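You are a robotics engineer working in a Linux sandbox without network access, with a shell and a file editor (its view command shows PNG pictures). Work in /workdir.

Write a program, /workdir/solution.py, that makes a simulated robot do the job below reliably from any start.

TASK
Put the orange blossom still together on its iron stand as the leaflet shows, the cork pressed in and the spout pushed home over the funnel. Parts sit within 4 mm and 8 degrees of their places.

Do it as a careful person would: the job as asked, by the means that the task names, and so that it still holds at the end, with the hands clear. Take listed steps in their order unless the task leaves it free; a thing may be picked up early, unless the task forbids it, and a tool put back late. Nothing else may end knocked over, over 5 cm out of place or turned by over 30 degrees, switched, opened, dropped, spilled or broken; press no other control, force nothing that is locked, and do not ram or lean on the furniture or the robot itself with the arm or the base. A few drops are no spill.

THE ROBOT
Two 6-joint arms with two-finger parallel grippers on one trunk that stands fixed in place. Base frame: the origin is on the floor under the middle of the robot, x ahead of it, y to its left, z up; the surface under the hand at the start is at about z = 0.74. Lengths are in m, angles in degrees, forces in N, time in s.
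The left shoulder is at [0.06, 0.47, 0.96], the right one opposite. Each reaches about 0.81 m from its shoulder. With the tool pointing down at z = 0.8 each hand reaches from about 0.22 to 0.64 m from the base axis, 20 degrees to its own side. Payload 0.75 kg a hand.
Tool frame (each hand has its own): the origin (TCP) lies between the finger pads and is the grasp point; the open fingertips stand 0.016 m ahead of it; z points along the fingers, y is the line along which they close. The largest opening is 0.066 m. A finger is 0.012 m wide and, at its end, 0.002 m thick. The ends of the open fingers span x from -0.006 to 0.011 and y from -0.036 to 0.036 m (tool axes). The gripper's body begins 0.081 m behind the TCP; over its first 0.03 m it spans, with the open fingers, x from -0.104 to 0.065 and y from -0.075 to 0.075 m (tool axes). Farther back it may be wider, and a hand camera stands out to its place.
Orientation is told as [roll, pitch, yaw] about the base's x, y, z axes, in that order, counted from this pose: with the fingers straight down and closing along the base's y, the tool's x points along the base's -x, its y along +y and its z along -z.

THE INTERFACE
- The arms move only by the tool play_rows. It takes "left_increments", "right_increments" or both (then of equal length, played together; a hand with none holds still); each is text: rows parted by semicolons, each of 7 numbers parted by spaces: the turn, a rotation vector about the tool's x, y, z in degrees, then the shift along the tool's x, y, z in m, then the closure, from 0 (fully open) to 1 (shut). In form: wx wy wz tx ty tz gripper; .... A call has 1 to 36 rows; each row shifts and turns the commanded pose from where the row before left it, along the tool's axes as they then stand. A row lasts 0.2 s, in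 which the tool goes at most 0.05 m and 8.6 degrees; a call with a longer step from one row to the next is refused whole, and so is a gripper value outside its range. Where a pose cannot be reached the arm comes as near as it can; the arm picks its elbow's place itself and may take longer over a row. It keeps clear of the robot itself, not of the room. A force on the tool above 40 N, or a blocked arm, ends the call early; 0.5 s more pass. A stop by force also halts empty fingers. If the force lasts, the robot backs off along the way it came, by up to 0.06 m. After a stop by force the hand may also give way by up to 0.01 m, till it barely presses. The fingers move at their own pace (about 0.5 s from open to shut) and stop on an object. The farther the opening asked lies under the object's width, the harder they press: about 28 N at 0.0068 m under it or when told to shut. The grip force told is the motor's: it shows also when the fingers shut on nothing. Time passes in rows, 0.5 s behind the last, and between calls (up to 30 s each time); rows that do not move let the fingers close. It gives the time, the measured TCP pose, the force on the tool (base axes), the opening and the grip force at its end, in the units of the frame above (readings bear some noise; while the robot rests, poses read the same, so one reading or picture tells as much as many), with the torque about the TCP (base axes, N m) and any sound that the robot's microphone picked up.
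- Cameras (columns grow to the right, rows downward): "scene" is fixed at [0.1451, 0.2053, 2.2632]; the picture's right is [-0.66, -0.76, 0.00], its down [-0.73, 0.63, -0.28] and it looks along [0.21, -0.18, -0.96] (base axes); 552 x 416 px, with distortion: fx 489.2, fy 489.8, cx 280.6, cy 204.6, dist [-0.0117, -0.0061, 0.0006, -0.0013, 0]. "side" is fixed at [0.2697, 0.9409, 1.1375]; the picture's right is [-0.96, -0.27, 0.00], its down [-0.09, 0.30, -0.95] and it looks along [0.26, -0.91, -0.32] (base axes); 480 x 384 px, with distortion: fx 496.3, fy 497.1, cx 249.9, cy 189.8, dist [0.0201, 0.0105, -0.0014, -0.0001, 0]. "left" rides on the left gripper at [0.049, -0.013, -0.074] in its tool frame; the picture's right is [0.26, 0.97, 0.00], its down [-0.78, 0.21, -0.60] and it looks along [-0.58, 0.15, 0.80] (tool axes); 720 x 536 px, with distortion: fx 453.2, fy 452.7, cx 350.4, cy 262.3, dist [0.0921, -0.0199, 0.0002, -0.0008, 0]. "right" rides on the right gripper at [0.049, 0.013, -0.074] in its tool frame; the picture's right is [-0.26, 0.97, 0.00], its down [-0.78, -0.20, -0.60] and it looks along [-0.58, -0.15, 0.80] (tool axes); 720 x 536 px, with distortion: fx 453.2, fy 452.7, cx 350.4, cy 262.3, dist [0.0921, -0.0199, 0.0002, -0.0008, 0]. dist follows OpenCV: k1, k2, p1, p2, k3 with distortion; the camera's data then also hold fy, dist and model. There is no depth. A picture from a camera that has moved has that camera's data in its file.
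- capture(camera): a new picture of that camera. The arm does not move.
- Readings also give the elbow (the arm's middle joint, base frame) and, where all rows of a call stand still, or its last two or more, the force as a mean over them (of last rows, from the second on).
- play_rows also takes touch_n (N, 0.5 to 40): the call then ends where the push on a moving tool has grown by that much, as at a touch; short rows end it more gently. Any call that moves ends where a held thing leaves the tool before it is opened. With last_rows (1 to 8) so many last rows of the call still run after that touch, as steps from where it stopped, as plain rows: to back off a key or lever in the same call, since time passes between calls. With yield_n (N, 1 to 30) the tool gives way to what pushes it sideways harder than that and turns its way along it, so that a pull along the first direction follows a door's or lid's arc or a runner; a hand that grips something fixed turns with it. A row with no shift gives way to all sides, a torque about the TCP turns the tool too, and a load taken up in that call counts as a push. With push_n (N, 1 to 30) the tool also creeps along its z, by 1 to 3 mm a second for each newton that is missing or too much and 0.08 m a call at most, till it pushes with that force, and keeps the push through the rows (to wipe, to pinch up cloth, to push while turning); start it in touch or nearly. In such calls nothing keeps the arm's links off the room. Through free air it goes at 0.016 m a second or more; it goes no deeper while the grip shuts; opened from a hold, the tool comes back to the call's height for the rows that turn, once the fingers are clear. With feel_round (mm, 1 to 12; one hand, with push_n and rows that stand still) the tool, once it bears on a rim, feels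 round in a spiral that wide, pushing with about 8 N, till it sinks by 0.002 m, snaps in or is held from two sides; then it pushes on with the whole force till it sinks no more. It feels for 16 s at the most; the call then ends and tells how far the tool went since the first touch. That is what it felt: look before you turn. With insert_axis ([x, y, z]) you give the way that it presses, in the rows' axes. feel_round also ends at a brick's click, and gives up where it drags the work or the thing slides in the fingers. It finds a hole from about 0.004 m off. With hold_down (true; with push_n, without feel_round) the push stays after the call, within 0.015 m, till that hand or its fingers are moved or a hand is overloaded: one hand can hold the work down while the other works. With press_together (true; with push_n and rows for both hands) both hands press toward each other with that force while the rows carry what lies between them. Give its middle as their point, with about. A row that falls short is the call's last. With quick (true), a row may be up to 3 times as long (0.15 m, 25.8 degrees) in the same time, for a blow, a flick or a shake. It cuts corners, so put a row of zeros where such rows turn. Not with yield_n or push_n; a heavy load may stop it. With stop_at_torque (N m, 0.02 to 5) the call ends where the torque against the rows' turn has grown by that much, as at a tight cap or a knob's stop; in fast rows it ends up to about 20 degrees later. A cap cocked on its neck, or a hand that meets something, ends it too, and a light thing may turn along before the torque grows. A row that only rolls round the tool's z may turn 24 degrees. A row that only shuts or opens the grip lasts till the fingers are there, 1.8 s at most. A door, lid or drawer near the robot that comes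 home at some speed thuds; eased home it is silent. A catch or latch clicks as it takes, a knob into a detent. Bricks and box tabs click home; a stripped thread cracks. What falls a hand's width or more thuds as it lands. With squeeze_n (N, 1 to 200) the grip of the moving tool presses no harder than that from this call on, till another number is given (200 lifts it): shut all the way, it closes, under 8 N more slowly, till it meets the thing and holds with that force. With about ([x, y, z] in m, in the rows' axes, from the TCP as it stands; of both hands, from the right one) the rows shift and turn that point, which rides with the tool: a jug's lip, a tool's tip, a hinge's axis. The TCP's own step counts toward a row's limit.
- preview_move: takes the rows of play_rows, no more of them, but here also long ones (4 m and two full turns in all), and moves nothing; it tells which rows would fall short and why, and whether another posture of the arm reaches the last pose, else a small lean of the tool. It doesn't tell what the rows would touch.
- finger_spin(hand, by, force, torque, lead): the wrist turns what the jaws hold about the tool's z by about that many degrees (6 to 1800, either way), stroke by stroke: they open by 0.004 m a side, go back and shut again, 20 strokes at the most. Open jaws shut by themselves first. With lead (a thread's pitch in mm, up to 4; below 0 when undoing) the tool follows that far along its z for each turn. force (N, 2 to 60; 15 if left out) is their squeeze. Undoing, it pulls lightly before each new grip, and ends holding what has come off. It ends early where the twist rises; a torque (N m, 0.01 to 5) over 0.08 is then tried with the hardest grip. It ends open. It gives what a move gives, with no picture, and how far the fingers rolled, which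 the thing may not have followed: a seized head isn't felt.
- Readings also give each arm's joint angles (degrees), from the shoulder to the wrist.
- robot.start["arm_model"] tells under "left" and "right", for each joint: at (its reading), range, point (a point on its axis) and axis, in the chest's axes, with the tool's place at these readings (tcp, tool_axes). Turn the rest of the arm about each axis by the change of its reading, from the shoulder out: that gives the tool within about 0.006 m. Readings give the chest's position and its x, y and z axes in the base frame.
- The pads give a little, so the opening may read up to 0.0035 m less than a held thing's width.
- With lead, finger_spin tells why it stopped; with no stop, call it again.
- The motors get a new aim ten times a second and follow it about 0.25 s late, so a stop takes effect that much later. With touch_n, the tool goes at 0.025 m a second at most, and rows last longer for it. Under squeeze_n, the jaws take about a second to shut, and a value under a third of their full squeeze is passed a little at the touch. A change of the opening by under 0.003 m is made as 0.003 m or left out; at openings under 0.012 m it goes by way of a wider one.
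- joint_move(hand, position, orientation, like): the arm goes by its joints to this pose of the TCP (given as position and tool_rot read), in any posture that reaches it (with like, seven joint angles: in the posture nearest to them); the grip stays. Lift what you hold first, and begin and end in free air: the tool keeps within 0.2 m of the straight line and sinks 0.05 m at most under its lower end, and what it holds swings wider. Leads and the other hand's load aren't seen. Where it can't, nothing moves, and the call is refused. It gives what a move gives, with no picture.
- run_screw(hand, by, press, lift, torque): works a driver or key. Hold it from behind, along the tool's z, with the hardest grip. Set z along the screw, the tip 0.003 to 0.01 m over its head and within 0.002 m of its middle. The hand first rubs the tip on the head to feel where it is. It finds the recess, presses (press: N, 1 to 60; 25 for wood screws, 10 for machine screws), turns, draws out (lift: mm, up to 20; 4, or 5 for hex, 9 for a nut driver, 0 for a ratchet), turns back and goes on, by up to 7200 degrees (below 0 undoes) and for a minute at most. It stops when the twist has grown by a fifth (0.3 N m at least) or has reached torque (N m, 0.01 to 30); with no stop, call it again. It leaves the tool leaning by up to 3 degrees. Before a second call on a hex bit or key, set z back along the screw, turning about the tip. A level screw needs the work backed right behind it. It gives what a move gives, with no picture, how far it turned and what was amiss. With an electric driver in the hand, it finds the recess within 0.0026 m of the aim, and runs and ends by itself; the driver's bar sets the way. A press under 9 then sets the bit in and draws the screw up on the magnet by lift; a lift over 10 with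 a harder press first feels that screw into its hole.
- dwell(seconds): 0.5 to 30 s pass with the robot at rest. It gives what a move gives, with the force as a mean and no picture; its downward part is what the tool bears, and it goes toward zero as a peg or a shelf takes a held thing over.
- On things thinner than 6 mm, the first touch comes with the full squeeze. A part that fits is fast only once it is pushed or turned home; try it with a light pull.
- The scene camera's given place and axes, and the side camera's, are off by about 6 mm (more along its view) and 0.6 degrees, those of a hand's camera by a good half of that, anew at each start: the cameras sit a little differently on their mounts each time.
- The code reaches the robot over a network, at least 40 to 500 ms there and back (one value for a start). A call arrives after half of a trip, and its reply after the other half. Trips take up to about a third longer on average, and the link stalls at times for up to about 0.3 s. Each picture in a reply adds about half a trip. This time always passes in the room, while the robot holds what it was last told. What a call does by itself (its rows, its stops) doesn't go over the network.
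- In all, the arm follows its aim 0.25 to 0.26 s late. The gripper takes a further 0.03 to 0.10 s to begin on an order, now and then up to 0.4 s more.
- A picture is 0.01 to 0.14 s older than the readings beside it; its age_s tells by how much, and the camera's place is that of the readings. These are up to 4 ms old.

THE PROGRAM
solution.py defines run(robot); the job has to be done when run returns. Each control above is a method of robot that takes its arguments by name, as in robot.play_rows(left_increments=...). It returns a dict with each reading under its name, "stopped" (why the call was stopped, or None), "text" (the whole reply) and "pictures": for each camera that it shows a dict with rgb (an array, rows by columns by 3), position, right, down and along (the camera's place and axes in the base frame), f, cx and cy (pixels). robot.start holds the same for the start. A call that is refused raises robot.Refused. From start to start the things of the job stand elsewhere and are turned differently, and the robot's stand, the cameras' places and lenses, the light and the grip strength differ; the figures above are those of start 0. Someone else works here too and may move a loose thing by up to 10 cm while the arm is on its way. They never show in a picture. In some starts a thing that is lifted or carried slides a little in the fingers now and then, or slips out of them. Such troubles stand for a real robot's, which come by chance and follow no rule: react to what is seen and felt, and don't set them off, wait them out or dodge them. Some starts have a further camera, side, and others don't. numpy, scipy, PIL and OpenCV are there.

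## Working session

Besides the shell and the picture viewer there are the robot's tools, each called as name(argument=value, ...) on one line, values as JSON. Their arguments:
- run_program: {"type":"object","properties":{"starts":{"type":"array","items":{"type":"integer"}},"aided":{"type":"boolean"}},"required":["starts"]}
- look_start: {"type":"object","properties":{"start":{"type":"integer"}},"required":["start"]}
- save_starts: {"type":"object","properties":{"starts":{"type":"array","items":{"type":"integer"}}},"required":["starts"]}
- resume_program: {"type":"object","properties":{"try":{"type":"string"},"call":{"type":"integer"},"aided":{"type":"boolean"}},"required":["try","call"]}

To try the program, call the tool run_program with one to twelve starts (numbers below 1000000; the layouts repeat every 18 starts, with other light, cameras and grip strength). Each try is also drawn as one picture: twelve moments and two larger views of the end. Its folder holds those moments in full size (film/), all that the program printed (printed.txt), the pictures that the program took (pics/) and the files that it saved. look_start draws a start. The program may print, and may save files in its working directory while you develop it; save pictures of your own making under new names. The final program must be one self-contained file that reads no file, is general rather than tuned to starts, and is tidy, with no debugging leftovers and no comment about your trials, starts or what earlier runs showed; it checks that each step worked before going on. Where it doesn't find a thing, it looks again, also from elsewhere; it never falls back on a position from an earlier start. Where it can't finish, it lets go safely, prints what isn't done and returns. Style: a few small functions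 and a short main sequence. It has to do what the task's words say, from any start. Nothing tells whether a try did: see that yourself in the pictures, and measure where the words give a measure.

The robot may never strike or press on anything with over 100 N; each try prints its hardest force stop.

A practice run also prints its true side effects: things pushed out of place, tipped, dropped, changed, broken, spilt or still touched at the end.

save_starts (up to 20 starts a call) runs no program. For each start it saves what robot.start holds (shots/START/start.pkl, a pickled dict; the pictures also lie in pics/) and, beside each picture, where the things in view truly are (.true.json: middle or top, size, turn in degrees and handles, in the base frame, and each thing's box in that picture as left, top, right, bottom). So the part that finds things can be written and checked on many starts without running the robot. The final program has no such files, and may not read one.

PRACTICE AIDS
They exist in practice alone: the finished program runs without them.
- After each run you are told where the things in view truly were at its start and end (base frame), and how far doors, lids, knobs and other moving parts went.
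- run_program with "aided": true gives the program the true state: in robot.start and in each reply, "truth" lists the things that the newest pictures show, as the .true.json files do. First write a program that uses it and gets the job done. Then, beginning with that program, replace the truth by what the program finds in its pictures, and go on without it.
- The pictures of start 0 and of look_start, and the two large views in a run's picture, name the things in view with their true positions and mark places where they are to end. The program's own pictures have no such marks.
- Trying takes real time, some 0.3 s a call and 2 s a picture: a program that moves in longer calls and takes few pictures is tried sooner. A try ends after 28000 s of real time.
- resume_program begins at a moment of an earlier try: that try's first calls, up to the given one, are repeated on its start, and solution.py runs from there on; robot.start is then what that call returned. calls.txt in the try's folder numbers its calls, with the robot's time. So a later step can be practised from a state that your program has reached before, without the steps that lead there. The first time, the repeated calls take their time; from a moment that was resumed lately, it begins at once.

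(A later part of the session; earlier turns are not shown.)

```bash
cd /workdir && cat src/c1_parts.py src/d_things.py
```

```text
# ---------------------------------------------------------------- the things on the table (mm)

# Grips are tool poses in a part's frame, on a place of the given width. Rests are the ways in which it
# can lie on the table, the usual one first. Its seat is its pose on its support, reached from the entry.
Kind = namedtuple("Kind", "shape rests grips width support seat entry", defaults=[None] * 5)
PAD = mm(3, 0, 8)
SEATS = (-60, 90)
CUP = (-86.2, 0, 80)


def grips(radius, heights, tilts, back=0, inward=0, rise=0):
    """Grips all round a part's axis that close along its radius, and rise by so many mm for each degree of tilt."""
    around, height, tilt, way, spin = grid(range(0, 360, 10), heights, tilts, (90, -90) if radius else (90,), (0, 180))
    ahead = np.sign(radius * way) * (tilt / 26) ** 3   # a leaning finger overlaps a wall behind its tip
    pinch = turn(2, around) @ mm(radius, ahead, height + rise * tilt) @ turn(1, inward)
    return pinch @ pointing(way, tilt, spin) @ mm(0, 0, -back) @ inv(PAD)


def sleeve_grips():
    side, roll, tilt, spin = grid((90, -90), (-30, -15, 0, 15, 30), range(-30, 61, 10), (0, 180))
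    return mm(24, 0, 0) @ turn(0, side + roll) @ pointing(180, tilt, spin) @ mm(0, 0, -4) @ inv(PAD)


def knob(low, high, top, stuff):
    return lathe([(7, low), (7, high)], stuff), lathe([(0, high), (10.7, high), (10.7, top - 1.5), (9.2, top), (0, top)], BRASS)


def seat_ring(x, outer, inner):
    profile = [(outer + .5, 4.4), (outer, 4.4), (outer, 16.8), (inner, 16.8), (inner - 2.2, 11.8), (inner - 2.2, 4.4), (inner - 2.7, 4.4)]
    return lathe(profile, IRON, (x, 0, 0))


def block(half, height):
    square = half * np.array([(-1, -1), (1, -1), (1, 1), (-1, 1)])
    return Shape(prism(square, 0, height, WOOD), lathe([(8, height), (8, height + .1), (7.9, height + .1), (7.9, height)], WOOD))


UPRIGHT = pose()
STEEP = (20, 30, 40, 50, 60)
KINDS = {
    "stand": Kind(
        Shape(prism(rounded([(-100.5, -33.9), (100.5, -17.5), (100.5, 17.5), (-100.5, 33.9)], 29.5), 0, 4.4, IRON),
              seat_ring(SEATS[0], 56.1, 53.1), seat_ring(SEATS[1], 33.5, 31)),
        [UPRIGHT], np.vstack([mm(x, 0, 0) @ grips(r, [16.5], STEEP) for x, r in zip(SEATS, (54, 32))]), 5),
    "boiler": Kind(
        Shape(lathe([(0, 0), (47.9, 0), (47.9, 14), (58.4, 25), (68.4, 39.5), (70.5, 54.8), (65.3, 71.5), (56.3, 83.6),
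                     (56.1, 100), (52.9, 100), (52.9, 90)], COPPER)),
        [UPRIGHT], grips(54.5, [91], STEEP, rise=0.1), 3.2, "stand", mm(SEATS[0], 0, 4.9), mm(0, 0, 12)),
    "pan": Kind(
        Shape(lathe([(48.3, 0), (50, 0), (50, 12), (59, 12), (64.7, 22), (64.7, 64.4), (72.7, 65), (72.7, 73), (72, 73), (70.2, 69),
                     (61, 69), (61, 16), (48.2, 16), (48.2, 0), (48.3, 0)], COPPER), band(64.7, 45.9, 2.5)),
        [UPRIGHT], grips(66.85, [67], (0, 10, 20, 30), -16, 15), 12.4, "boiler", mm(0, 0, 88), mm(0, 0, 12)),
    "sieve": Kind(
        Shape(lathe([(0, 0), (55.4, 0), (55.4, 3.4), (0, 3.4)], TIN), *knob(3.4, 16.7, 31, BRASS)),
        [UPRIGHT], grips(0, [26], (0, 10, 20, 25, 30, 35)), 21.4, "pan", mm(0, 0, 16), mm(0, 0, 57)),
    "ring": Kind(
        Shape(lathe([(61, 0), (68, 0), (68, 10), (60.2, 10), (60.2, 0), (61, 0)], CORK)),
        [UPRIGHT], grips(64.1, [14.5], STEEP), 7.8, "pan", mm(0, 0, 69), mm(0, 0, 4)),
    "cooler": Kind(
        Shape(lathe([(0, 0), (57.1, 0), (58.3, 5.6), (58.3, 16.9), (68.9, 16.9), (68.9, 21.5), (66.1, 24.1), (66.1, 105),
                     (62.9, 105), (62.9, 30)], COPPER), band(66.1, 50.1, 2),
              lathe([(8.8, 64), (8.8, 70), (4.7, 70), (4.7, 104), (3.7, 106), (0, 106)], BRASS, (0, 0, 31.9), (1, 0, 0)),
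              *pipe([(-65, 0, 47), (-80.2, 0, 47), (-84.4, 0, 48.8), (-86.2, 0, 53), (-86.2, 0, 61)], 5.9, BRASS),
              lathe([(5.9, -20), (10.4, -15), (10.4, 0), (7.3, 0), (7.3, -15), (0, -15)], BRASS, CUP)),
        [UPRIGHT], grips(64.5, [86], STEEP, rise=0.2), 3.2, "pan", mm(0, 0, 62.1), mm(0, 0, 17)),
    "cork": Kind(
        Shape(lathe([(0, 0), (5.8, 0), (7, 3.5), (7, 11.4), (11, 11.4), (11, 27), (0, 27)], CORK)),
        [mm(0, 0, 27) @ turn(0, 180), mm(0, 0, 11) @ turn(1, 90) @ mm(0, 0, -16)],
        grips(0, [15, 19], (30, 45, 60, 75, 90, 105, 120, 128, 135, 143, 150), 3), 22, "cooler", mm(*CUP) @ mm(0, 0, -10.2), mm(0, 0, 10.2)),
    "lid": Kind(
        Shape(lathe([(0, 0), (58.8, 0), (58.8, 7.1), (68, 7.1), (68, 8.8), (46, 17.4), (20, 22), (0, 24)], COPPER),
              *knob(23, 35.6, 50, COPPER)),
        [UPRIGHT], grips(0, [45], (10, *STEEP)), 21.2, "cooler", mm(0, 0, 98), mm(0, 0, 7)),
    "bottle": Kind(
        Shape(lathe([(0, 0), (26.8, 0), (26.8, 59.8), (21.8, 73.7), (11.4, 83.6), (11.4, 104), (7.8, 104), (7.8, 83.6)], GLASS)),
        [UPRIGHT, mm(0, 0, 26.8) @ turn(1, 90) @ mm(0, 0, -50)], grips(0, [94], range(10, 81, 10)), 22.8,
        "stand", mm(SEATS[1], 0, 4.9), mm(0, 0, 12)),
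    "funnel": Kind(
        Shape(lathe([(0, 0), (5.6, 0), (7, 4.1), (7, 12.7), (25.5, 35.7), (25.5, 46), (24.2, 46), (24.2, 37), (4.8, 19.7),
                     (4.8, 1)], TIN)),
        [UPRIGHT, mm(0, 0, 18.8) @ turn(1, 62) @ mm(0, 0, -28)], grips(0, [41], range(10, 81, 10)), 51,
        "bottle", mm(0, 0, 86), mm(0, 0, 18)),
    "spout": Kind(
        Shape(lathe([(0, 30), (6.5, 30), (6.5, 0), (8.5, 0), (8.5, 36.6), (5, 43)], BRASS, axis=(1, 0, 0)),
              *pipe([(43, 0, 0), (65.4, 0, 0), (70.8, 0, -1.1), (75.5, 0, -4.2), (78.6, 0, -8.8), (79.7, 0, -14.3)], 5, COPPER),
              lathe([(5, 14.3), (5, 27), (0, 27)], COPPER, (79.7, 0, 0), (0, 0, -1))),
        [mm(0, 0, 8.2) @ turn(0, side) @ mm(-43, 0, 5) for side in (90, -90)], sleeve_grips(), 17,
        "cooler", mm(70, 0, 31.9), mm(36, 0, 0)),
    "cork block": Kind(block(22, 18), [UPRIGHT]),
    "funnel block": Kind(block(25, 22), [UPRIGHT]),
}
ORDER = ("boiler", "pan", "sieve", "ring", "cooler", "cork", "lid", "bottle", "funnel", "spout")
BLOCKS = ("cork block", "funnel block")
OBLONG = ("stand", "spout", *BLOCKS)
WEIGHTS = {"cooler": 4.5, "boiler": 3.5, "pan": 2.5}   # N; the others are light


# ---------------------------------------------------------------- poses that are known only so well

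def spread(shift, degrees):
    """Standard deviations of a pose: mm along and degrees about three axes."""
    return np.r_[np.broadcast_to(shift, 3) / 1000, np.radians(np.broadcast_to(degrees, 3))]


class Doubt:
    """The joint covariance of all things' poses, six states for each: a Kalman filter's memory."""

    def __init__(self):
        self.P, self.things = np.zeros((0, 0)), []

    def add(self, thing):
        self.things.append(thing)
        self.P = np.pad(self.P, (0, 6))
        return slice(len(self.P) - 6, len(self.P))

    def correct(self, step):
        for thing in self.things:
            if step[thing.slot].any():
                thing.correct(step[thing.slot])

    def save(self):
        return self.P.copy(), [(thing.parent, thing.local) for thing in self.things]

    def restore(self, saved):
        self.P = saved[0].copy()
        for thing, (parent, local) in zip(self.things, saved[1]):
            thing.parent, thing.local = parent, local


class Thing:
    """A pose that rides on its parent's, or lies in the room, perhaps with a shape."""

    round = False   # whether it looks the same however it is turned about its z axis

    def __init__(self, doubt, parent=None, local=UPRIGHT, unsure=0, shape=None):
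        self.doubt, self.shape, self.slot = doubt, shape, doubt.add(self)
        self.put(parent, local, unsure)

    def put(self, parent, local, unsure):
        self.parent, self.local = parent, local
        self.loosen(unsure, kept=0)

    def loosen(self, unsure, kept=1):
        P = self.doubt.P
        P[self.slot] *= kept
        P[:, self.slot] *= kept
        P[self.slot, self.slot] += np.diag(np.broadcast_to(unsure, 6) ** 2)

    def correct(self, step):
        self.local = nudged(self.local, step)

    @property
    def at(self):
        return self.parent.at @ self.local if self.parent else self.local

    def own_slopes(self):
        return np.kron(np.eye(2), self.parent.at[:3, :3]) if self.parent else np.eye(6)

    def slopes(self):
        """How each state of the filter nudges this pose."""
        J = np.zeros((6, len(self.doubt.P)))
        if self.parent:
            J = self.parent.slopes()
            J[:3] += np.cross(J[3:].T, self.at[:3, 3] - self.parent.at[:3, 3]).T
        J[:, self.slot] = self.own_slopes()
        return J

    def cast(self, eye, rays):
        at = self.at
        return self.shape.cast(apply(inv(at), eye), rays @ at[:3, :3])


class Joints(Thing):
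    """An arm's joints; what is unsure is how far their true angles lie off the readings."""

    def __init__(self, doubt, side):
        self.side, self.read, self.known = side, np.zeros(6), (None, None)
        super().__init__(doubt, Thing(doubt, unsure=spread(3.5, 0.1)), np.zeros(6), np.radians([1, 1, 1, 2.2, 2.2, 2.2]))

    def correct(self, step):
        self.local = self.local + np.degrees(step)

    @property
    def angles(self):
        return self.read + self.local

    def geometry(self):
        angles = self.angles
        if not np.array_equal(angles, self.known[0]):
            self.known = angles, (links(self.side, angles)[6], joint_slopes(self.side, angles))
        return self.known[1]

    @property
    def at(self):
        return self.parent.at @ self.geometry()[0]

    def own_slopes(self):
        return self.geometry()[1]


class Part(Thing):
    """A thing on the table. It is lost while its place is not known, and may lie askew once it has fallen."""

    def __init__(self, doubt, name):
        self.name, self.kind, self.lost, self.fallen = name, KINDS[name], True, False
        self.round = name not in (*OBLONG, "cooler")
        super().__init__(doubt, shape=self.kind.shape, local=pose((0, 0, -1)))

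    def skin(self):
        return apply(self.at, self.shape.skin)

    def middle(self):
        return apply(self.at, self.shape.middle)


class Balls:
    """Rows of x, y, z and radius that can hide things from a camera."""

    def __init__(self, balls):
        self.balls = balls

    def cast(self, eye, rays):
        offset = self.balls[:, :3] - eye
        along = rays @ offset.T
        hit = (along > 0) & ((offset * offset).sum(1) - along * along < self.balls[:, 3] ** 2)
        return np.where(hit, along - self.balls[:, 3], np.inf).min(1), np.full(len(rays), UNKNOWN)
```

```bash
cd /workdir && cat src/e_view.py src/f_arm.py
```

```text
# ---------------------------------------------------------------- fitting shapes to pictures

FAIR, SURE = 0.4, 0.58   # the least agreement of edges on which a thing counts as seen again, or as found afresh
CHANCE = np.random.default_rng(0)


def tones(rgb):
    """Redness, warmth and darkness of colours."""
    r, g, b = np.moveaxis(rgb, -1, 0)
    y = (r + g) / 2
    return np.stack([(r - g) / (r + g + 20), (y - b) / (y + b + 20), -np.log((r + g + b) / 3 + 12) / 2], -1)


def sample(image, pixels):
    pixels = np.float32(pixels)
    return cv2.remap(image, pixels[..., 0], pixels[..., 1], cv2.INTER_LINEAR, borderMode=cv2.BORDER_REPLICATE)


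class View:
    """A picture without distortion, and the lens that took it."""

    def __init__(self, picture, lens):
        self.lens, self.blurred = lens, {}
        K = np.array([[picture["f"], 0, picture["cx"]], [0, picture.get("fy", picture["f"]), picture["cy"]], [0, 0, 1]])
        distortion, self.size = np.array(picture.get("dist", np.zeros(5)), float), picture["rgb"].shape[1::-1]
        self.K = cv2.getOptimalNewCameraMatrix(K, distortion, self.size, 0)[0]
        maps = cv2.initUndistortRectifyMap(K, distortion, None, self.K, self.size, cv2.CV_32FC1)
        rgb = cv2.remap(np.float32(picture["rgb"]), *maps, cv2.INTER_CUBIC, borderMode=cv2.BORDER_REPLICATE)
        self.rgb = np.maximum(cv2.GaussianBlur(rgb, (0, 0), 0.6), 0)

    @property
    def eye(self):
        return self.lens.at[:3, 3]

    def tones(self, blur):
        if blur not in self.blurred:
            self.blurred[blur] = cv2.GaussianBlur(tones(self.rgb), (0, 0), blur)
        return self.blurred[blur]

    def project(self, points):
        p = apply(inv(self.lens.at), points) @ self.K.T
        return p[..., :2] / np.maximum(p[..., 2:], 1e-3)

    def rays(self, pixels):
        return unit(np.c_[pixels, np.ones(len(pixels))] @ np.linalg.inv(self.K).T) @ self.lens.at[:3, :3].T

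    def inside(self, pixels, margin=8):
        return ((pixels > margin) & (pixels + 1 + margin < self.size)).all(-1)

    def cast(self, things, pixels):
        """Distance and material of the nearest of the things at each pixel."""
        eye, rays = self.eye, self.rays(pixels)
        far, stuff = np.array([thing.cast(eye, rays) for thing in things]).swapaxes(0, 1)
        return far.min(0), np.where(np.isfinite(far.min(0)), stuff[far.argmin(0), np.arange(len(pixels))], BACKGROUND).astype(int)


class Edges:
    """Points on the edges of a thing that a view should show, with the step of tones due at each."""

    def __init__(self, view, thing, others=(), apart=4):
        self.view, self.thing = view, thing
        eye = apply(inv(thing.at), view.eye)
        self.local = thing.shape.edges(eye, max(1, round(1000 * apart * norm(thing.shape.middle - eye) / view.K[0, 0])))
        whole = len(self.local)
        self.local = self.local[view.inside(view.project(self.points()))]
        proud = self.points() + 0.0003 * self.turned(6)
        everything = [thing, *(other for other in others if other is not thing)]
        self.local = self.local[view.cast(everything, view.project(proud))[0] > np.linalg.norm(proud - view.eye, axis=1) - 0.0005]
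        pixels, normals = self.pixels()
        before, after = view.cast(everything, np.vstack([pixels - normals, pixels + normals]))[1].reshape(2, -1)
        usable = (np.maximum(before, after) != BACKGROUND) & (np.maximum(before, after) != UNKNOWN)
        self.local, self.due = self.local[usable], (LOOKS[after] - LOOKS[before])[usable]
        self.weights = np.minimum(np.linalg.norm(self.due, axis=1) + 0.15, 0.6)
        self.length, self.share = apart * len(self.local), len(self.local) / max(whole, 1)

    def turned(self, column):
        return self.local[:, column:column + 3] @ self.thing.at[:3, :3].T

    def points(self):
        return apply(self.thing.at, self.local[:, :3])

    def pixels(self):
        """Where the points fall in the picture, and the edges' normals there."""
        points = self.points()
        pixels = self.view.project(points)
        along = unit(self.view.project(points + 1e-4 * self.turned(3)) - pixels)
        return pixels, np.c_[along[:, 1], -along[:, 0]]

    def merit(self, step):
        """How well steps of tones (points x trials x 3) match those that are due, from 0 to 1."""
        size = np.linalg.norm(self.due, axis=1)[:, None]
        matched = np.clip(np.einsum("nkc,nc->nk", step, unit(self.due)) / (0.6 * size + 1e-6), 0, 1)
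        contrast, known = (step * step).sum(2), np.minimum(size / 0.18, 1)
        return known * matched + (1 - known) * 0.8 * contrast / (contrast + 0.05 ** 2)

    def search(self, reach):
        """For each point, the steps of colour within reach pixels across its edge: where, and how fitting."""
        pixels, normals = self.pixels()
        steps = np.arange(-reach - 2, reach + 3)
        lines = pixels[:, None] + steps[:, None] * normals[:, None]
        along = np.c_[-normals[:, 1], normals[:, 0]][:, None]
        rgb = sum(sample(self.view.rgb, lines + d * along) for d in (-1.5, 0, 1.5)) / 3
        slope = np.linalg.norm(rgb[:, 2:] - rgb[:, :-2], axis=2)
        a, b, c = slope[:, :-2], slope[:, 1:-1], slope[:, 2:]
        offset = steps[2:-2] + np.clip((a - c) / (2 * (a - 2 * b + c) - 1e-6), -.5, .5)
        tone = tones(rgb)
        merit = self.merit(tone[:, 4:] - tone[:, :-4]) * (b >= a) * (b > c) * b / (b + 3)
        return pixels[:, None] + offset[..., None] * normals[:, None], merit

    def pulls(self, places, merit, width):
        """Each point's distance (pixels) to the steps found near it, and the trust in that."""
        pixels, normals = self.pixels()
        gaps = np.einsum("nkc,nc->nk", places - pixels[:, None], normals)
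        weights = merit ** 2 * np.exp(-0.5 * (gaps / width) ** 2)
        total = weights.sum(1)
        return (weights * gaps).sum(1) / (total + 1e-9), total / (total + 0.1)

    def shifts(self, reach, count):
        """The best few shifts (pixels) that lay the points on fitting steps of colour, and their scores."""
        pixels, normals = self.pixels()
        blur = max(1, round(reach / 16))
        line = np.arange(-reach, reach + 1e-6, 1.5 * blur)
        trials = np.c_[*grid(line, line)]
        before, after = (sample(self.view.tones(blur), pixels[:, None] + trials + d * blur * normals[:, None]) for d in (-1.5, 1.5))
        score = np.float32(self.weights @ self.merit(after - before) / self.weights.sum())
        peaks = np.flatnonzero(score >= cv2.dilate(score.reshape(len(line), -1), np.ones((5, 5), np.uint8)).ravel())
        return [(score[i], trials[i]) for i in peaks[np.argsort(-score[peaks])[:count]]]

    def slopes(self):
        """How each state of the filter moves each point across its edge, in pixels."""
        lens, points = self.view.lens, self.points()
        x, y, z = apply(inv(lens.at), points).T
        n = self.pixels()[1] * np.diag(self.view.K)[:2]
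        push = (np.c_[n, -(n[:, 0] * x + n[:, 1] * y) / z] / z[:, None]) @ lens.at[:3, :3].T
        twist = np.cross(self.turned(0), push)
        if self.thing.round:
            twist -= np.outer(twist @ self.thing.at[:3, 2], self.thing.at[:3, 2])
        return (np.c_[push, twist] @ self.thing.slopes()
                - np.c_[push, np.cross(points - lens.at[:3, 3], push)] @ lens.slopes())

    def vagueness(self):
        """By how many pixels the points may lie off."""
        J = self.slopes()
        return float(np.sqrt(np.percentile(((J @ self.thing.doubt.P) * J).sum(1), 90)))

    def agreement(self):
        """The share of the edges that the picture bears out."""
        return float(self.weights @ self.pulls(*self.search(3), 1.2)[1] / self.weights.sum()) if self.length else 0.0


def refine(view, thing, others, widest, shift=None, start=0):
    """Corrects all poses till the thing's edges lie on those in the picture; gives their agreement."""
    doubt = thing.doubt
    moved, P = np.zeros(len(doubt.P)) + start, doubt.P

    def pull(edges, gaps, weights):
        J = edges.slopes()
        A = (J.T * weights) @ J
        after = np.linalg.solve(np.eye(len(moved)) + doubt.P @ A, doubt.P)
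        step = after @ (J.T @ (weights * gaps) + A @ moved) - moved
        doubt.correct(step)
        moved[:] += step
        return (after + after.T) / 2

    for width in [w for w in (11, 7, 4.5, 3, 1.8, 1.1) if w <= max(widest, 1.8)]:
        edges = Edges(view, thing, others, max(4, 1.5 * width))
        if shift is not None:
            pull(edges, edges.pixels()[1] @ shift, np.full(len(edges.local), 0.02))
            edges, shift = Edges(view, thing, others, max(4, 1.5 * width)), None
        if len(edges.local) < 4:
            return 0.0
        steps = edges.search(int(2 * width + 1))
        for _ in range(3):
            gaps, trust = edges.pulls(*steps, width)
            P = pull(edges, gaps, trust / (width + 0.7) ** 2)
    surprise = moved @ np.linalg.solve(doubt.P + 1e-12 * np.eye(len(moved)), moved)
    doubt.P = P
    return edges.agreement() - 0.004 * max(0, surprise - 25)


def fits(view, thing, others, start=0):
    """Fits of a thing from where it stands and from the best shifts: the agreement of each, and the poses after it."""
    edges, doubt = Edges(view, thing, others, 7), thing.doubt
    if edges.length:
        vague, before = edges.vagueness(), doubt.save()
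        shifts = edges.shifts(min(2.5 * vague, 70), 2) if vague > 4 else []
        for widest, shift in [(min(2.5 * vague, 11), None), *((7, shift) for _, shift in shifts)]:
            doubt.restore(before)
            yield refine(view, thing, others, widest, shift, start), doubt.save()


def far_fits(view, thing, others):
    """Fits of a thing that may have shifted unseen: from where it stands, and from chance poses if it is vague."""
    doubt = thing.doubt
    thing.loosen(spread(3, 2))
    vague, before = Edges(view, thing, others, 7).vagueness(), doubt.save()
    starts = CHANCE.multivariate_normal(np.zeros(len(doubt.P)), doubt.P, 10, check_valid="ignore", method="eigh")
    for start in [0 * starts[0], *starts[:len(starts) * (vague > 25)]]:
        doubt.restore(before)
        doubt.correct(start)
        yield from fits(view, thing, others, start)


def track(view, thing, others):
    """Fits a thing that should be about where it is thought to be; gives the agreement of the best fit."""
    doubt = thing.doubt
    before = doubt.save()
    score, after = max(fits(view, thing, others), key=lambda fit: fit[0], default=(0, None))
    if score < SURE and after and isinstance(thing, Part):
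        doubt.restore(before)
        least = max(score, FAIR) + SURE - FAIR
        better = (fit for fit in far_fits(view, thing, others) if fit[0] > least)
        score, after = max(better, key=lambda fit: fit[0], default=(score, after))
    doubt.restore(after if score > FAIR else before)
    return score


# ---------------------------------------------------------------- the arms

WIDEST = 0.066
PLAY = np.array([0.14, 1.1, 0.5, 0.13, 0.22, 0.18])   # degrees that friction holds each joint off its command
WOBBLE = spread(1.5, 0.4)                             # what the joints' offsets leave unexplained
SLIP = spread((2.5, 0.7, 2.5), (3, 4, 3))             # how far a part may shift between the pads


def read_pose(reply, name):
    R = Rotation.from_euler("xyz", reply[name + "_tool_rot"], degrees=True).as_matrix()
    return pose(reply[name + "_position"], R @ np.diag([-1.0, 1, -1]))


class Arm:
    """An arm with its hand and camera. It is steered in true joint angles, with friction and sag made up for."""

    def __init__(self, doubt, name, side, reply):
        self.name, self.side, self.joints = name, side, Joints(doubt, side)
        self.tool = Thing(doubt, self.joints, unsure=WOBBLE)
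        self.lens = Thing(doubt, self.tool, camera_mount(side), spread(3, 0.3))
        self.fingers = [Thing(doubt, self.tool, shape=Shape(finger(way))) for way in (1, -1)]
        self.pad = Thing(doubt, self.tool, PAD)
        self.aim, self.sag, self.bare_sag, self.slack = read_pose(reply, name), np.zeros(6), np.zeros(6), np.zeros(6)
        self.opening, self.held = WIDEST, None
        self.joints.read = joints_for(side, self.aim)
        self.read(reply)

    def read(self, reply):
        before = self.joints.at
        self.joints.read, self.gap = joints_for(self.side, read_pose(reply, self.name)), reply[self.name + "_finger_gap"]
        self.force = np.array(reply[self.name + "_contact_force"])
        step = change(before, self.joints.at)
        kept = np.exp(-norm(step[:3]) / 0.4 - norm(step[3:]) / 2)
        self.tool.local = nudged(UPRIGHT, kept * change(UPRIGHT, self.tool.local))
        self.tool.loosen(WOBBLE * np.sqrt(1 - kept ** 2), kept)
        for jaw, way in zip(self.fingers, (1, -1)):
            jaw.put(self.tool, pose((0, way * self.gap / 2, 0)), spread((0, 0.2, 0), 0))

    def hold(self, part, grip):
        self.pad.put(self.tool, PAD, SLIP)
        part.put(self.pad, inv(grip @ PAD), 0)
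        self.held, self.bare_sag = part, self.sag

    def holds(self):
        """Whether the fingers stand as far apart as the held part is wide."""
        return self.held is not None and max(0.0007, self.held.kind.width / 1000 - 0.007) < self.gap < WIDEST - 0.003

    @property
    def grip(self):
        """The tool's pose in the frame of the part that it holds."""
        return inv(self.pad.local @ self.held.local)

    def solve(self, tools):
        """The joint angles that put the tool at these poses."""
        return joints_for(self.side, inv(self.joints.parent.at) @ tools @ inv(self.tool.local))

    def leeway(self, angles):
        """By how many degrees the joints keep within their limits."""
        return np.minimum(angles - LOWEST, HIGHEST - angles).min(-1)

    def balls(self, angles, gap, load=None):
        """The balls that fill hand and forearm, then points of a load: their places, radii and the room wanted."""
        poses = self.joints.parent.at @ links(self.side, angles)
        hand = hand_balls(self.side, gap)
        if load is not None:
            hand = np.vstack([hand, np.c_[load, np.zeros(len(load)), np.full(len(load), 0.012)]])
        places = np.concatenate([apply(poses[..., 6, :, :] @ self.tool.local, hand[:, :3]),
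                                 apply(poses[..., 2, :, :], FOREARM_BALLS[:, :3])], -2)
        return places, *np.vstack([hand, FOREARM_BALLS])[:, 3:].T

    def bulk(self):
        """The arm as it stands, without its fingers: rows of x, y, z and radius."""
        places, radii, _ = self.balls(self.joints.angles, self.gap)
        return np.c_[places, radii][FINGER_BALLS:]

    def knuckles(self):
        """The fingers' roots, which hide part of the hand's own view."""
        y = self.gap / 2 + np.arange(0.018, 0.05, 0.007)
        return np.array([(*apply(self.tool.at, (0.017, y, -0.049)), 0.012) for y in (*y, *-y)])

    def lag(self):
        return joints_for(self.side, self.aim) - self.joints.read

    def learn(self, moved):
        """Takes the sag from how far the joints trail their command after a move."""
        lag = self.lag()
        self.sag = self.sag + np.minimum(abs(moved), 1) * (lag - self.sag - PLAY * self.slack)
        self.sag = np.clip(np.clip(self.sag, lag - PLAY, lag + PLAY), -5.5, 5.5)

    def commands(self, path):
        """The poses to command for a path of joint angles."""
        commands, self.slack = [], np.clip((self.lag() - self.sag) / PLAY, -1, 1)
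        for before, angles in zip([self.joints.angles, *path], path):
            self.slack = np.clip(self.slack + (angles - before) / 0.15, -1, 1)
            commands.append(angles - self.joints.local + self.sag + PLAY * self.slack)
        return links(self.side, np.array(commands))[:, 6]

    def rows(self, commands):
        rows = []
        for command in commands:
            step = change(UPRIGHT, inv(self.aim) @ command)
            self.aim = command
            rows.append(" ".join(f"{v:.6f}" for v in (*np.degrees(step[3:]), *step[:3], 1 - self.opening / WIDEST)))
        return rows

    def distance(self, tool):
        step = change(self.tool.at, tool)
        return max(norm(step[:3]), 0.15 * norm(step[3:]))

    def line(self, tool, count):
        """Joint angles along the straight way to a pose."""
        path = self.solve(between(self.tool.at, tool, np.arange(1, count + 1) / count))
        if self.leeway(path).min() < min(-3, self.leeway(self.joints.angles) - 1):
            raise Trouble(f"a pose is out of the {self.name} arm's reach")
        return path


def in_short_steps(starts, paths):
    """Paths of poses of equal length, with more poses put in wherever a step of one is too long for a row."""
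    longer = [[] for _ in paths]
    for poses in zip(*paths):
        steps = [change(a, b) for a, b in zip(starts, poses)]
        count = int(max(max(norm(s[:3]) / 0.045, np.degrees(norm(s[3:])) / 8) for s in steps)) + 1
        for path, a, b in zip(longer, starts, poses):
            path.extend(between(a, b, np.arange(1, count + 1) / count))
        starts = poses
    return longer
```

```bash
cd /workdir && cat src/g_bench.py src/h_find.py
```

```text
# ---------------------------------------------------------------- the robot at its table

FAR = 0.70                                             # the leaflet and the wall stand beyond this x
TRUNK = 0.19, 0.89                                     # the robot's own body fills the room behind this x, under this z
LEVERS = np.radians([0.6, 0.6, 0.45, 0.3, 0.3, 0.3])   # about how far a degree of each joint carries the hand


class Room:
    """What an arm has to keep clear of: the trunk, the table, the parts on it and perhaps the other arm."""

    def __init__(self, bench, skip=(), arm=None):
        skins = [part.skin() for part in bench.parts.values() if part not in skip]
        self.tree = cKDTree(np.vstack(skins))
        self.floor = TABLE + (0 if bench.surveyed else 0.12)
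        self.arm = np.c_[*arm.balls(arm.joints.angles, arm.gap)[:2]][np.r_[:FINGER_BALLS:4, FINGER_BALLS:FINGER_BALLS + 19]] if arm else None

    def around(self, places, radii):
        """The free distance round each ball."""
        free = np.minimum(self.tree.query(places, distance_upper_bound=0.1)[0], places[..., 2] - self.floor)
        free = np.minimum(free, (places[..., ::2] - TRUNK).max(-1))
        if self.arm is not None:
            gaps = cdist(places.reshape(-1, 3), self.arm[:, :3]) - self.arm[:, 3]
            free = np.minimum(free, gaps.min(1).reshape(free.shape))
        return free - radii


class Bench:
    """The robot, and all that it knows of its arms and the things before it."""

    def __init__(self, robot):
        self.robot, self.doubt, self.surveyed, self.snapped, self.troubles = robot, Doubt(), False, False, 0
        self.top = self.berth = None   # the free part of the table, and the pose to which the stand was brought
        self.arms = [Arm(self.doubt, name, side, robot.start) for name, side in (("left", 1), ("right", -1))]
        self.parts = {name: Part(self.doubt, name) for name in KINDS}

    def other(self, arm):
        return self.arms[arm is self.arms[0]]

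    def whim(self, count):
        """Chance numbers to add to costs, so that a step that went wrong is tried in another way."""
        return min(self.troubles, 3) * CHANCE.random(count)

    def play(self, paths):
        """Runs the arms along paths of joint angles, one row for each."""
        commands = in_short_steps([arm.aim for arm in paths], [arm.commands(path) for arm, path in paths.items()])
        for first in range(0, len(commands[0]), 36):
            aims = {arm: arm.aim for arm in paths}
            rows = {arm.name + "_increments": "; ".join(arm.rows(c[first:first + 36])) for arm, c in zip(paths, commands)}
            try:
                reply = self.robot.play_rows(**rows)
            except self.robot.Refused as why:
                for arm in paths:
                    arm.aim = aims[arm]
                raise Trouble(f"a move was refused ({why})") from why
            self.snapped |= "snap" in str(reply.get("heard"))
            for arm in self.arms:
                arm.read(reply)
            cut_short = reply["stopped"] or next((key for key in reply if "out of reach" in key), None)
            if cut_short:
                for arm in paths:
                    arm.aim = read_pose(reply, arm.name)
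                raise Trouble(f"the arm stopped ({cut_short})")

    def follow(self, paths):
        """Runs the arms along paths and learns how far their joints sag under what they bear."""
        before = {arm: arm.joints.read for arm in paths}
        self.play(paths)
        for arm in paths:
            arm.learn(arm.joints.read - before[arm])

    def move(self, tools, pace=0.004, within=0.001, tries=1):
        """Takes arms straight to their poses, by pace metres a row; further tries make up for what is missing."""
        for _ in range(tries):
            count = int(max(arm.distance(tool) for arm, tool in tools.items()) / pace) + 1
            self.follow({arm: arm.line(tool, count) for arm, tool in tools.items()})
            if all(arm.distance(tool) < within for arm, tool in tools.items()):
                return

    def relax(self, *arms):
        """Stops the arms from pressing on anything."""
        for arm in arms:
            arm.sag = arm.bare_sag
        self.play({arm: [arm.joints.angles] * 3 for arm in arms})

    def grip(self, arm, opening):
        arm.opening = min(opening, WIDEST)
        self.play({arm: [arm.joints.angles] * 4})

    def travel(self, arm, tool):
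        """Goes to a pose by the shortest way that keeps well clear of everything."""
        start, end = arm.joints.angles, arm.solve(tool)
        room = Room(self, [arm.held], self.other(arm))
        load = None if arm.held is None else apply(inv(arm.grip), thinned(arm.held.shape.skin, 0.02))
        gap = max(arm.gap, arm.opening)
        places, radii, _ = arm.balls(np.array([start, end]), gap, load)
        least, far = min(0.012, room.around(places, radii).min() - 0.003), max(FAR, (places[..., 0] + radii).max())
        best = (np.inf, None)
        for corners in sorted(detours(arm, start, end), key=length):
            if length(corners) >= best[0]:
                break
            places = arm.balls(strung(corners, 0.015), gap, load)[0]
            free = room.around(places, radii).min(1)
            beyond = np.maximum((places[..., 0] + radii).max(1) - far, 0)
            cost = length(corners) + 4 * (np.maximum(0.04 - free, 0) + beyond).sum() + 200 * max(least - free.min(), 0)
            if free.min() > least - 0.006 and cost < best[0]:
                best = (cost, corners)
        if best[1] is None:
            raise Trouble(f"the {arm.name} arm has no free way")
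        self.follow({arm: strung(best[1], 0.035 if arm.held is None else 0.025, pause=2)})

    def park(self, arm):
        home = pose((0.32, 0.47 * arm.side, 1.1)) @ pointing(0, 10)
        if norm(change(arm.tool.at, home)[:3]) > 0.04:
            self.travel(arm, home)

    def viewpoint(self, arm, point, reach, steepness, shun=()):
        """A tool pose from which the camera sees a point from about that far and steeply, and not from shunned bearings."""
        bearing, slope, far, spin = grid(range(-135, 136, 15), range(10, 81, 10), reach * np.array([.8, 1, 1.25, 1.6, 2]), range(-90, 91, 30))
        sight = arm.lens.local @ frame((0, -0.2, 1))
        sight = frame(sight[:3, 2], p=sight[:3, 3])
        eyes = pose(point) @ pointing(bearing, 90 - slope, spin) @ mm(0, 0, -1000 * far)
        angles = arm.solve(eyes @ inv(sight))
        cost = abs(slope - steepness) / 25 + 2.5 * abs(np.log(far / reach)) + abs(spin) / 120
        cost += abs((angles - arm.joints.angles) * LEVERS).max(1) / 2 + np.maximum(15 - arm.leeway(angles), 0) / 15
        cost += sum(np.maximum(60 - abs(wrap(bearing - b)), 0) / 25 for b in shun) + 0.6 * self.whim(len(cost))
        chosen = [i for i in np.argsort(cost) if arm.leeway(angles[i]) > 2][:400]
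        room = Room(self, [], self.other(arm))
        places, radii, _ = arm.balls(angles[chosen], WIDEST)
        free = (room.around(places, radii).min(1) > 0.035) & ((places[..., 0] + radii).max(1) < FAR)
        lines = point + unit(eyes[chosen, :3, 3] - point)[:, None] * np.linspace(0.11, 0.8 * reach, 8)[:, None]
        cost = cost[chosen] + np.maximum(0.04 - room.around(lines, 0).min(1), 0) / 0.015
        if not free.any():
            raise Trouble(f"the {arm.name} camera has no free view")
        best = np.array(chosen)[free][cost[free].argmin()]
        return eyes[best] @ inv(sight), bearing[best]

    def watch(self, arm, point, reach=0.24, steepness=30, shun=()):
        """Takes the camera to look at a point; gives the bearing along which it looks."""
        tool, bearing = self.viewpoint(arm, point, reach, steepness, shun)
        arm.opening = WIDEST
        self.travel(arm, tool)
        return bearing

    def scenery(self, arm):
        """All that may show in the arm's camera."""
        parts = [part for part in self.parts.values() if not part.lost]
        return [*parts, *self.arms[0].fingers, *self.arms[1].fingers, Balls(np.vstack([self.other(arm).bulk(), arm.knuckles()]))]

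    def look(self, arm, least=FAIR):
        """Fits the known things in a new picture, the plainest first, and looks for lost ones; gives the parts seen."""
        view = View(self.robot.capture(camera=arm.name)["pictures"][arm.name], arm.lens)
        scenery = self.scenery(arm)
        for thing in (*self.parts.values(), self.arms[0].pad, self.arms[1].pad):
            thing.loosen(spread(0.1, (0.05, 0.05, 0)))
        shown = {thing: Edges(view, thing, scenery, 7) for thing in scenery[:-1] if thing not in arm.fingers}
        scores = {thing: track(view, thing, scenery) for thing in sorted(shown, key=lambda t: -shown[t].weights.sum())
                  if shown[thing].length > (70 if shown[thing].share > 0.12 else 250)}
        bearing = [part.parent for part in self.parts.values()]
        for thing, score in scores.items():
            if thing.parent is None and thing not in bearing and score < FAIR and shown[thing].share > 0.5:
                thing.lost = True
        lost = [part for part in self.parts.values() if part.lost]
        if lost:
            Search(view, self.scenery(arm)).find(lost)
        self.hook(arm, view, scores, shown, lost)
        return [part for part in self.parts.values() if not part.lost and (part in lost or scores.get(part, 0) > least)]

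    def hook(self, *a): pass

    def calibrate(self, arm):
        """Finds how the camera sits on the hand, from the open fingers in its picture."""
        view = View(self.robot.capture(camera=arm.name)["pictures"][arm.name], arm.lens)
        jaws = Thing(self.doubt, arm.tool, shape=Shape(*(Prism(*(apply(jaw.local, end) for end in jaw.shape.prisms[0][:2]), HAND)
                                                         for jaw in arm.fingers)))
        return track(view, jaws, [])


def detours(arm, start, end):
    """Ways between two postures, as lists of corners: straight, or raised and drawn in on the way."""
    tools = links(arm.side, np.array([start, end]))[:, 6]
    inward = unit((shoulder(arm.side) - tools[:, :3, 3]) * (1, 1, 0))
    yield [start, end]
    for lift, pull in zip(*grid((0, 0.04, 0.08, 0.13, 0.19, 0.26), (0, 0.07, 0.15))):
        first, second = np.clip(joints_for(arm.side, shifted(tools, lift * UP + pull * inward)), LOWEST, HIGHEST)
        yield from ([start, first, end], [start, second, end], [start, first, second, end])


def length(corners):
    return abs(np.diff(corners, axis=0) * LEVERS).max(1).sum()


def strung(corners, pace, pause=0):
    """Postures along the corners, pace metres apart, pausing at each."""
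    legs = [np.linspace(a, b, 2 + int(length([a, b]) / pace))[1:] for a, b in zip(corners, corners[1:])]
    return np.vstack([np.vstack([leg, *[leg[-1]] * pause]) for leg in legs])


# ---------------------------------------------------------------- finding things on the table

CELL = 0.004
CELLS = np.stack(np.meshgrid(np.arange(0.2, 0.9, CELL), np.arange(-0.76, 0.76, CELL), TABLE, indexing="ij"), -1)[:, :, 0]


class Search:
    """Looks in one view for parts whose place isn't known: first by their colour, then by their edges."""

    def __init__(self, view, scenery):
        self.view, self.scenery = view, scenery
        width, height = np.array(view.size) // 4
        rows, columns = grid(range(height), range(width))
        hidden = np.isfinite(view.cast(scenery, 4.0 * np.c_[columns, rows] + 1.5)[0]).reshape(height, width)
        self.bare = 1 - cv2.resize(cv2.dilate(np.float32(hidden), None), view.size)
        tone, bare = self.from_above(0)
        bluish = tone[(bare > 0.5) & (tone[..., 0] < 0) & (tone[..., 1] < -0.01)]
        self.table = np.median(bluish, 0) if len(bluish) else np.zeros(3)

    def from_above(self, height):
        """The tones on a level plane, and where it shows."""
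        pixels = self.view.project(CELLS + height * UP)
        return sample(self.view.tones(1), pixels), sample(self.bare, pixels) * self.view.inside(pixels, 0)

    def likeness(self, tone, stuff):
        weights = np.array([1.3, 1, 0.4])
        off = np.linalg.norm((tone - self.table - FILLS[stuff]) * weights, axis=-1)
        width = 0.3 * np.linalg.norm(FILLS[stuff] * weights, axis=-1) + 0.04 + 0.04 * (stuff == BACKGROUND)
        return np.exp(-0.5 * (off / width) ** 2)

    def clues(self, shape, rest):
        """Where a patch of the shape's colour and size lies on the table: the best few places for its middle."""
        middle = apply(rest, shape.middle)
        radii = np.linalg.norm((apply(rest, shape.skin) - middle)[:, :2], axis=1) / CELL
        outer = np.percentile(radii, 90)
        line = np.arange(-int(1.2 * outer + 5), int(1.2 * outer + 5) + 1)
        r = np.hypot(*np.meshgrid(line, line))
        inside, border = (r > radii.min() - 0.5) & (r < outer), (r > 1.2 * outer + 1) & (r < line[-1])
        tone, bare = self.from_above(middle[2])
        stuff = (shape.prisms or shape.lathes)[0].stuff
        filled = cv2.filter2D(self.likeness(tone, stuff) * bare, -1, inside / inside.sum())
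        clear = cv2.filter2D(self.likeness(tone, BACKGROUND) * bare + 0.6 * (1 - bare), -1, border / border.sum())
        score = np.float32(filled * clear)
        peaks = np.flatnonzero((score > 0.08) & (score >= cv2.dilate(score, np.ones((len(line) // 2,) * 2, np.uint8))))
        return CELLS.reshape(-1, 3)[peaks[np.argsort(-score.ravel()[peaks])[:3]]] + middle[2] * UP

    def lay(self, part, lying, pixel):
        """Puts the part on the table, lying so, with its middle at that pixel."""
        middle, eye, ray = apply(lying, part.shape.middle), self.view.eye, self.view.rays(pixel[None])[0]
        height, tilt = (6, 7) if part.fallen else (0.3, 0.2) if part.shape.radius > 0.058 else (1.5, 2)
        unsure = spread((30, 30, height), (tilt, tilt, 20))
        part.put(None, shifted(lying, eye + ray * (TABLE + middle[2] - eye[2]) / ray[2] - middle), unsure)

    def guesses(self, part, rest, place):
        """The best few ways to lay the part near a place: (score, lying, pixel)."""
        steps = 1 if part.name not in OBLONG and abs(rest[2, 2]) > 0.99 else 24
        pixel, found = self.view.project(place), []
        reach = (0.3 * part.shape.radius + 0.006) * self.view.K[0, 0] / norm(place - self.view.eye)
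        for lying in turn(2, np.arange(steps) * 360 / steps) @ rest:
            self.lay(part, lying, pixel)
            edges = Edges(self.view, part, self.scenery, 4 + 60 * part.shape.radius)
            if edges.share > 0.25:
                found += [(score, lying, pixel + shift) for score, shift in edges.shifts(reach, 1 if steps > 1 else 2)]
        return sorted((guess for guess in found if guess[0] > 0.3), key=lambda guess: -guess[0])[:3]

    def swivel(self, part):
        """Turns a round part about its axis to where its fittings show."""
        def support(local):
            part.local = local
            edges = Edges(self.view, part, self.scenery, 3)
            return edges.weights @ (edges.pulls(*edges.search(4), 1.8)[1] - 0.5)
        part.local = max(part.local @ turn(2, np.arange(0, 360, 5)), key=support)
        part.loosen(spread(0, (0, 0, 5)))
        return refine(self.view, part, self.scenery, 4.5)

    def covering(self, part):
        """How much of the part shows, how well that has its colour, and how well its surroundings have the table's."""
        corners = self.view.project(part.skin())
        low, high = corners.min(0), corners.max(0)
        step = max((high - low).max() / 40, 1)
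        pixels = np.stack(np.meshgrid(*(np.arange(a - 6 * step, b + 6 * step, step) for a, b in zip(low, high))), -1)
        far, stuff = (x.reshape(pixels.shape[:2]) for x in self.view.cast([part], pixels.reshape(-1, 2)))
        hidden = self.view.cast(self.scenery, pixels.reshape(-1, 2))[0].reshape(far.shape)
        shown = self.view.inside(pixels) & (np.isinf(hidden) | (far < hidden))
        within = np.isfinite(far)
        around = cv2.dilate(np.uint8(within), None, iterations=5) > cv2.dilate(np.uint8(within), None)
        alike = self.likeness(sample(self.view.tones(1), pixels), stuff)
        return (shown[within].mean(), *((alike * (zone & shown)).sum() / ((zone & shown).sum() + 1) for zone in (within, around)))

    def fit(self, part, lying, pixel):
        """Fits the part from this start; gives how sure it is that the part lies there."""
        self.lay(part, lying, pixel)
        score = refine(self.view, part, self.scenery, 7)
        if score < FAIR:
            return 0
        shown, coloured, bare = self.covering(part)
        enough = 0.55 if part.shape.radius > 0.058 else 0.85
        return score * min(1, shown / enough) ** 2 * min(1, coloured / 0.45) * min(1, bare / 0.6)

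    def find(self, parts):
        """Places those of the parts that show, the surest and largest first."""
        doubt, tried = self.view.lens.doubt, []
        before = doubt.save()
        for part in parts:
            for rare, rest in enumerate(part.kind.rests):
                for _, lying, pixel in (guess for place in self.clues(part.shape, rest) for guess in self.guesses(part, rest, place)):
                    score = self.fit(part, lying, pixel) - 0.08 * rare
                    lying = turn(2, np.degrees(change(lying, part.at)[5])) @ lying
                    tried.append((score, part, lying, self.view.project(part.middle())))
                    doubt.restore(before)
        for score, part, lying, pixel in sorted(tried, key=lambda trial: -trial[0] - trial[1].shape.radius):
            if part.lost and score > SURE:
                before = doubt.save()
                part.lost = self.fit(part, lying, pixel) < SURE or any(overlap(part, other) for other in self.scenery)
                if part.lost:
                    doubt.restore(before)
                    continue
                if part.name == "cooler":
                    self.swivel(part)
                self.scenery.append(part)


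def free_top(picture, covered):
    """The least and greatest x and y of the table top before the leaflet, on which the covered points lie."""
    view = View(picture, Thing(Doubt(), local=pose(picture["position"], np.c_[picture["right"], picture["down"], picture["along"]])))
    tone, low, high = sample(view.tones(1), view.project(CELLS)), covered.min(0), covered.max(0)
    amid = ((CELLS > low) & (CELLS < high))[..., :2].all(-1)
    table = np.median(tone[amid & (tone[..., 1] < np.median(tone[amid][:, 1]))], 0)
    bare = np.linalg.norm((tone - table) * (1, 1, 0.1), axis=-1) < 0.05
    paper = np.uint8(~bare & (tone[..., 2] < table[2] + 0.03) & (CELLS[..., 0] > 0.6) & (abs(CELLS[..., 1]) < 0.4))
    _, labels, stats, _ = cv2.connectedComponentsWithStats(cv2.morphologyEx(paper, cv2.MORPH_CLOSE, np.ones((3, 3))))
    far = CELLS[labels == 1 + stats[1:, 4].argmax()][:, 0].min() if stats[1:, 4].max(initial=0) > 300 else 0.68
    x, y = CELLS[:, 0, 0][bare.mean(1) > 0.25], CELLS[0, :, 1][bare.mean(0) > 0.25]
    edges = np.clip([(x.min() + 0.025, y.min() + 0.025), (far, y.max() - 0.025)], low[:2] - 0.15, high[:2] + 0.15)
    return np.minimum(edges[0], low[:2]), np.array([far - 0.02, max(edges[1, 1], high[1])])


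def overlap(part, other):
    """Whether two parts take up much the same room."""
    if not isinstance(other, Part) or norm(part.middle() - other.middle()) > part.shape.radius + other.shape.radius:
        return False
    small, large = sorted((part, other), key=lambda p: p.shape.radius)
    sides = ConvexHull(large.skin()).equations
    return ((small.skin() @ sides[:, :3].T + sides[:, 3]).max(1) < 0.002).mean() > 0.45
```

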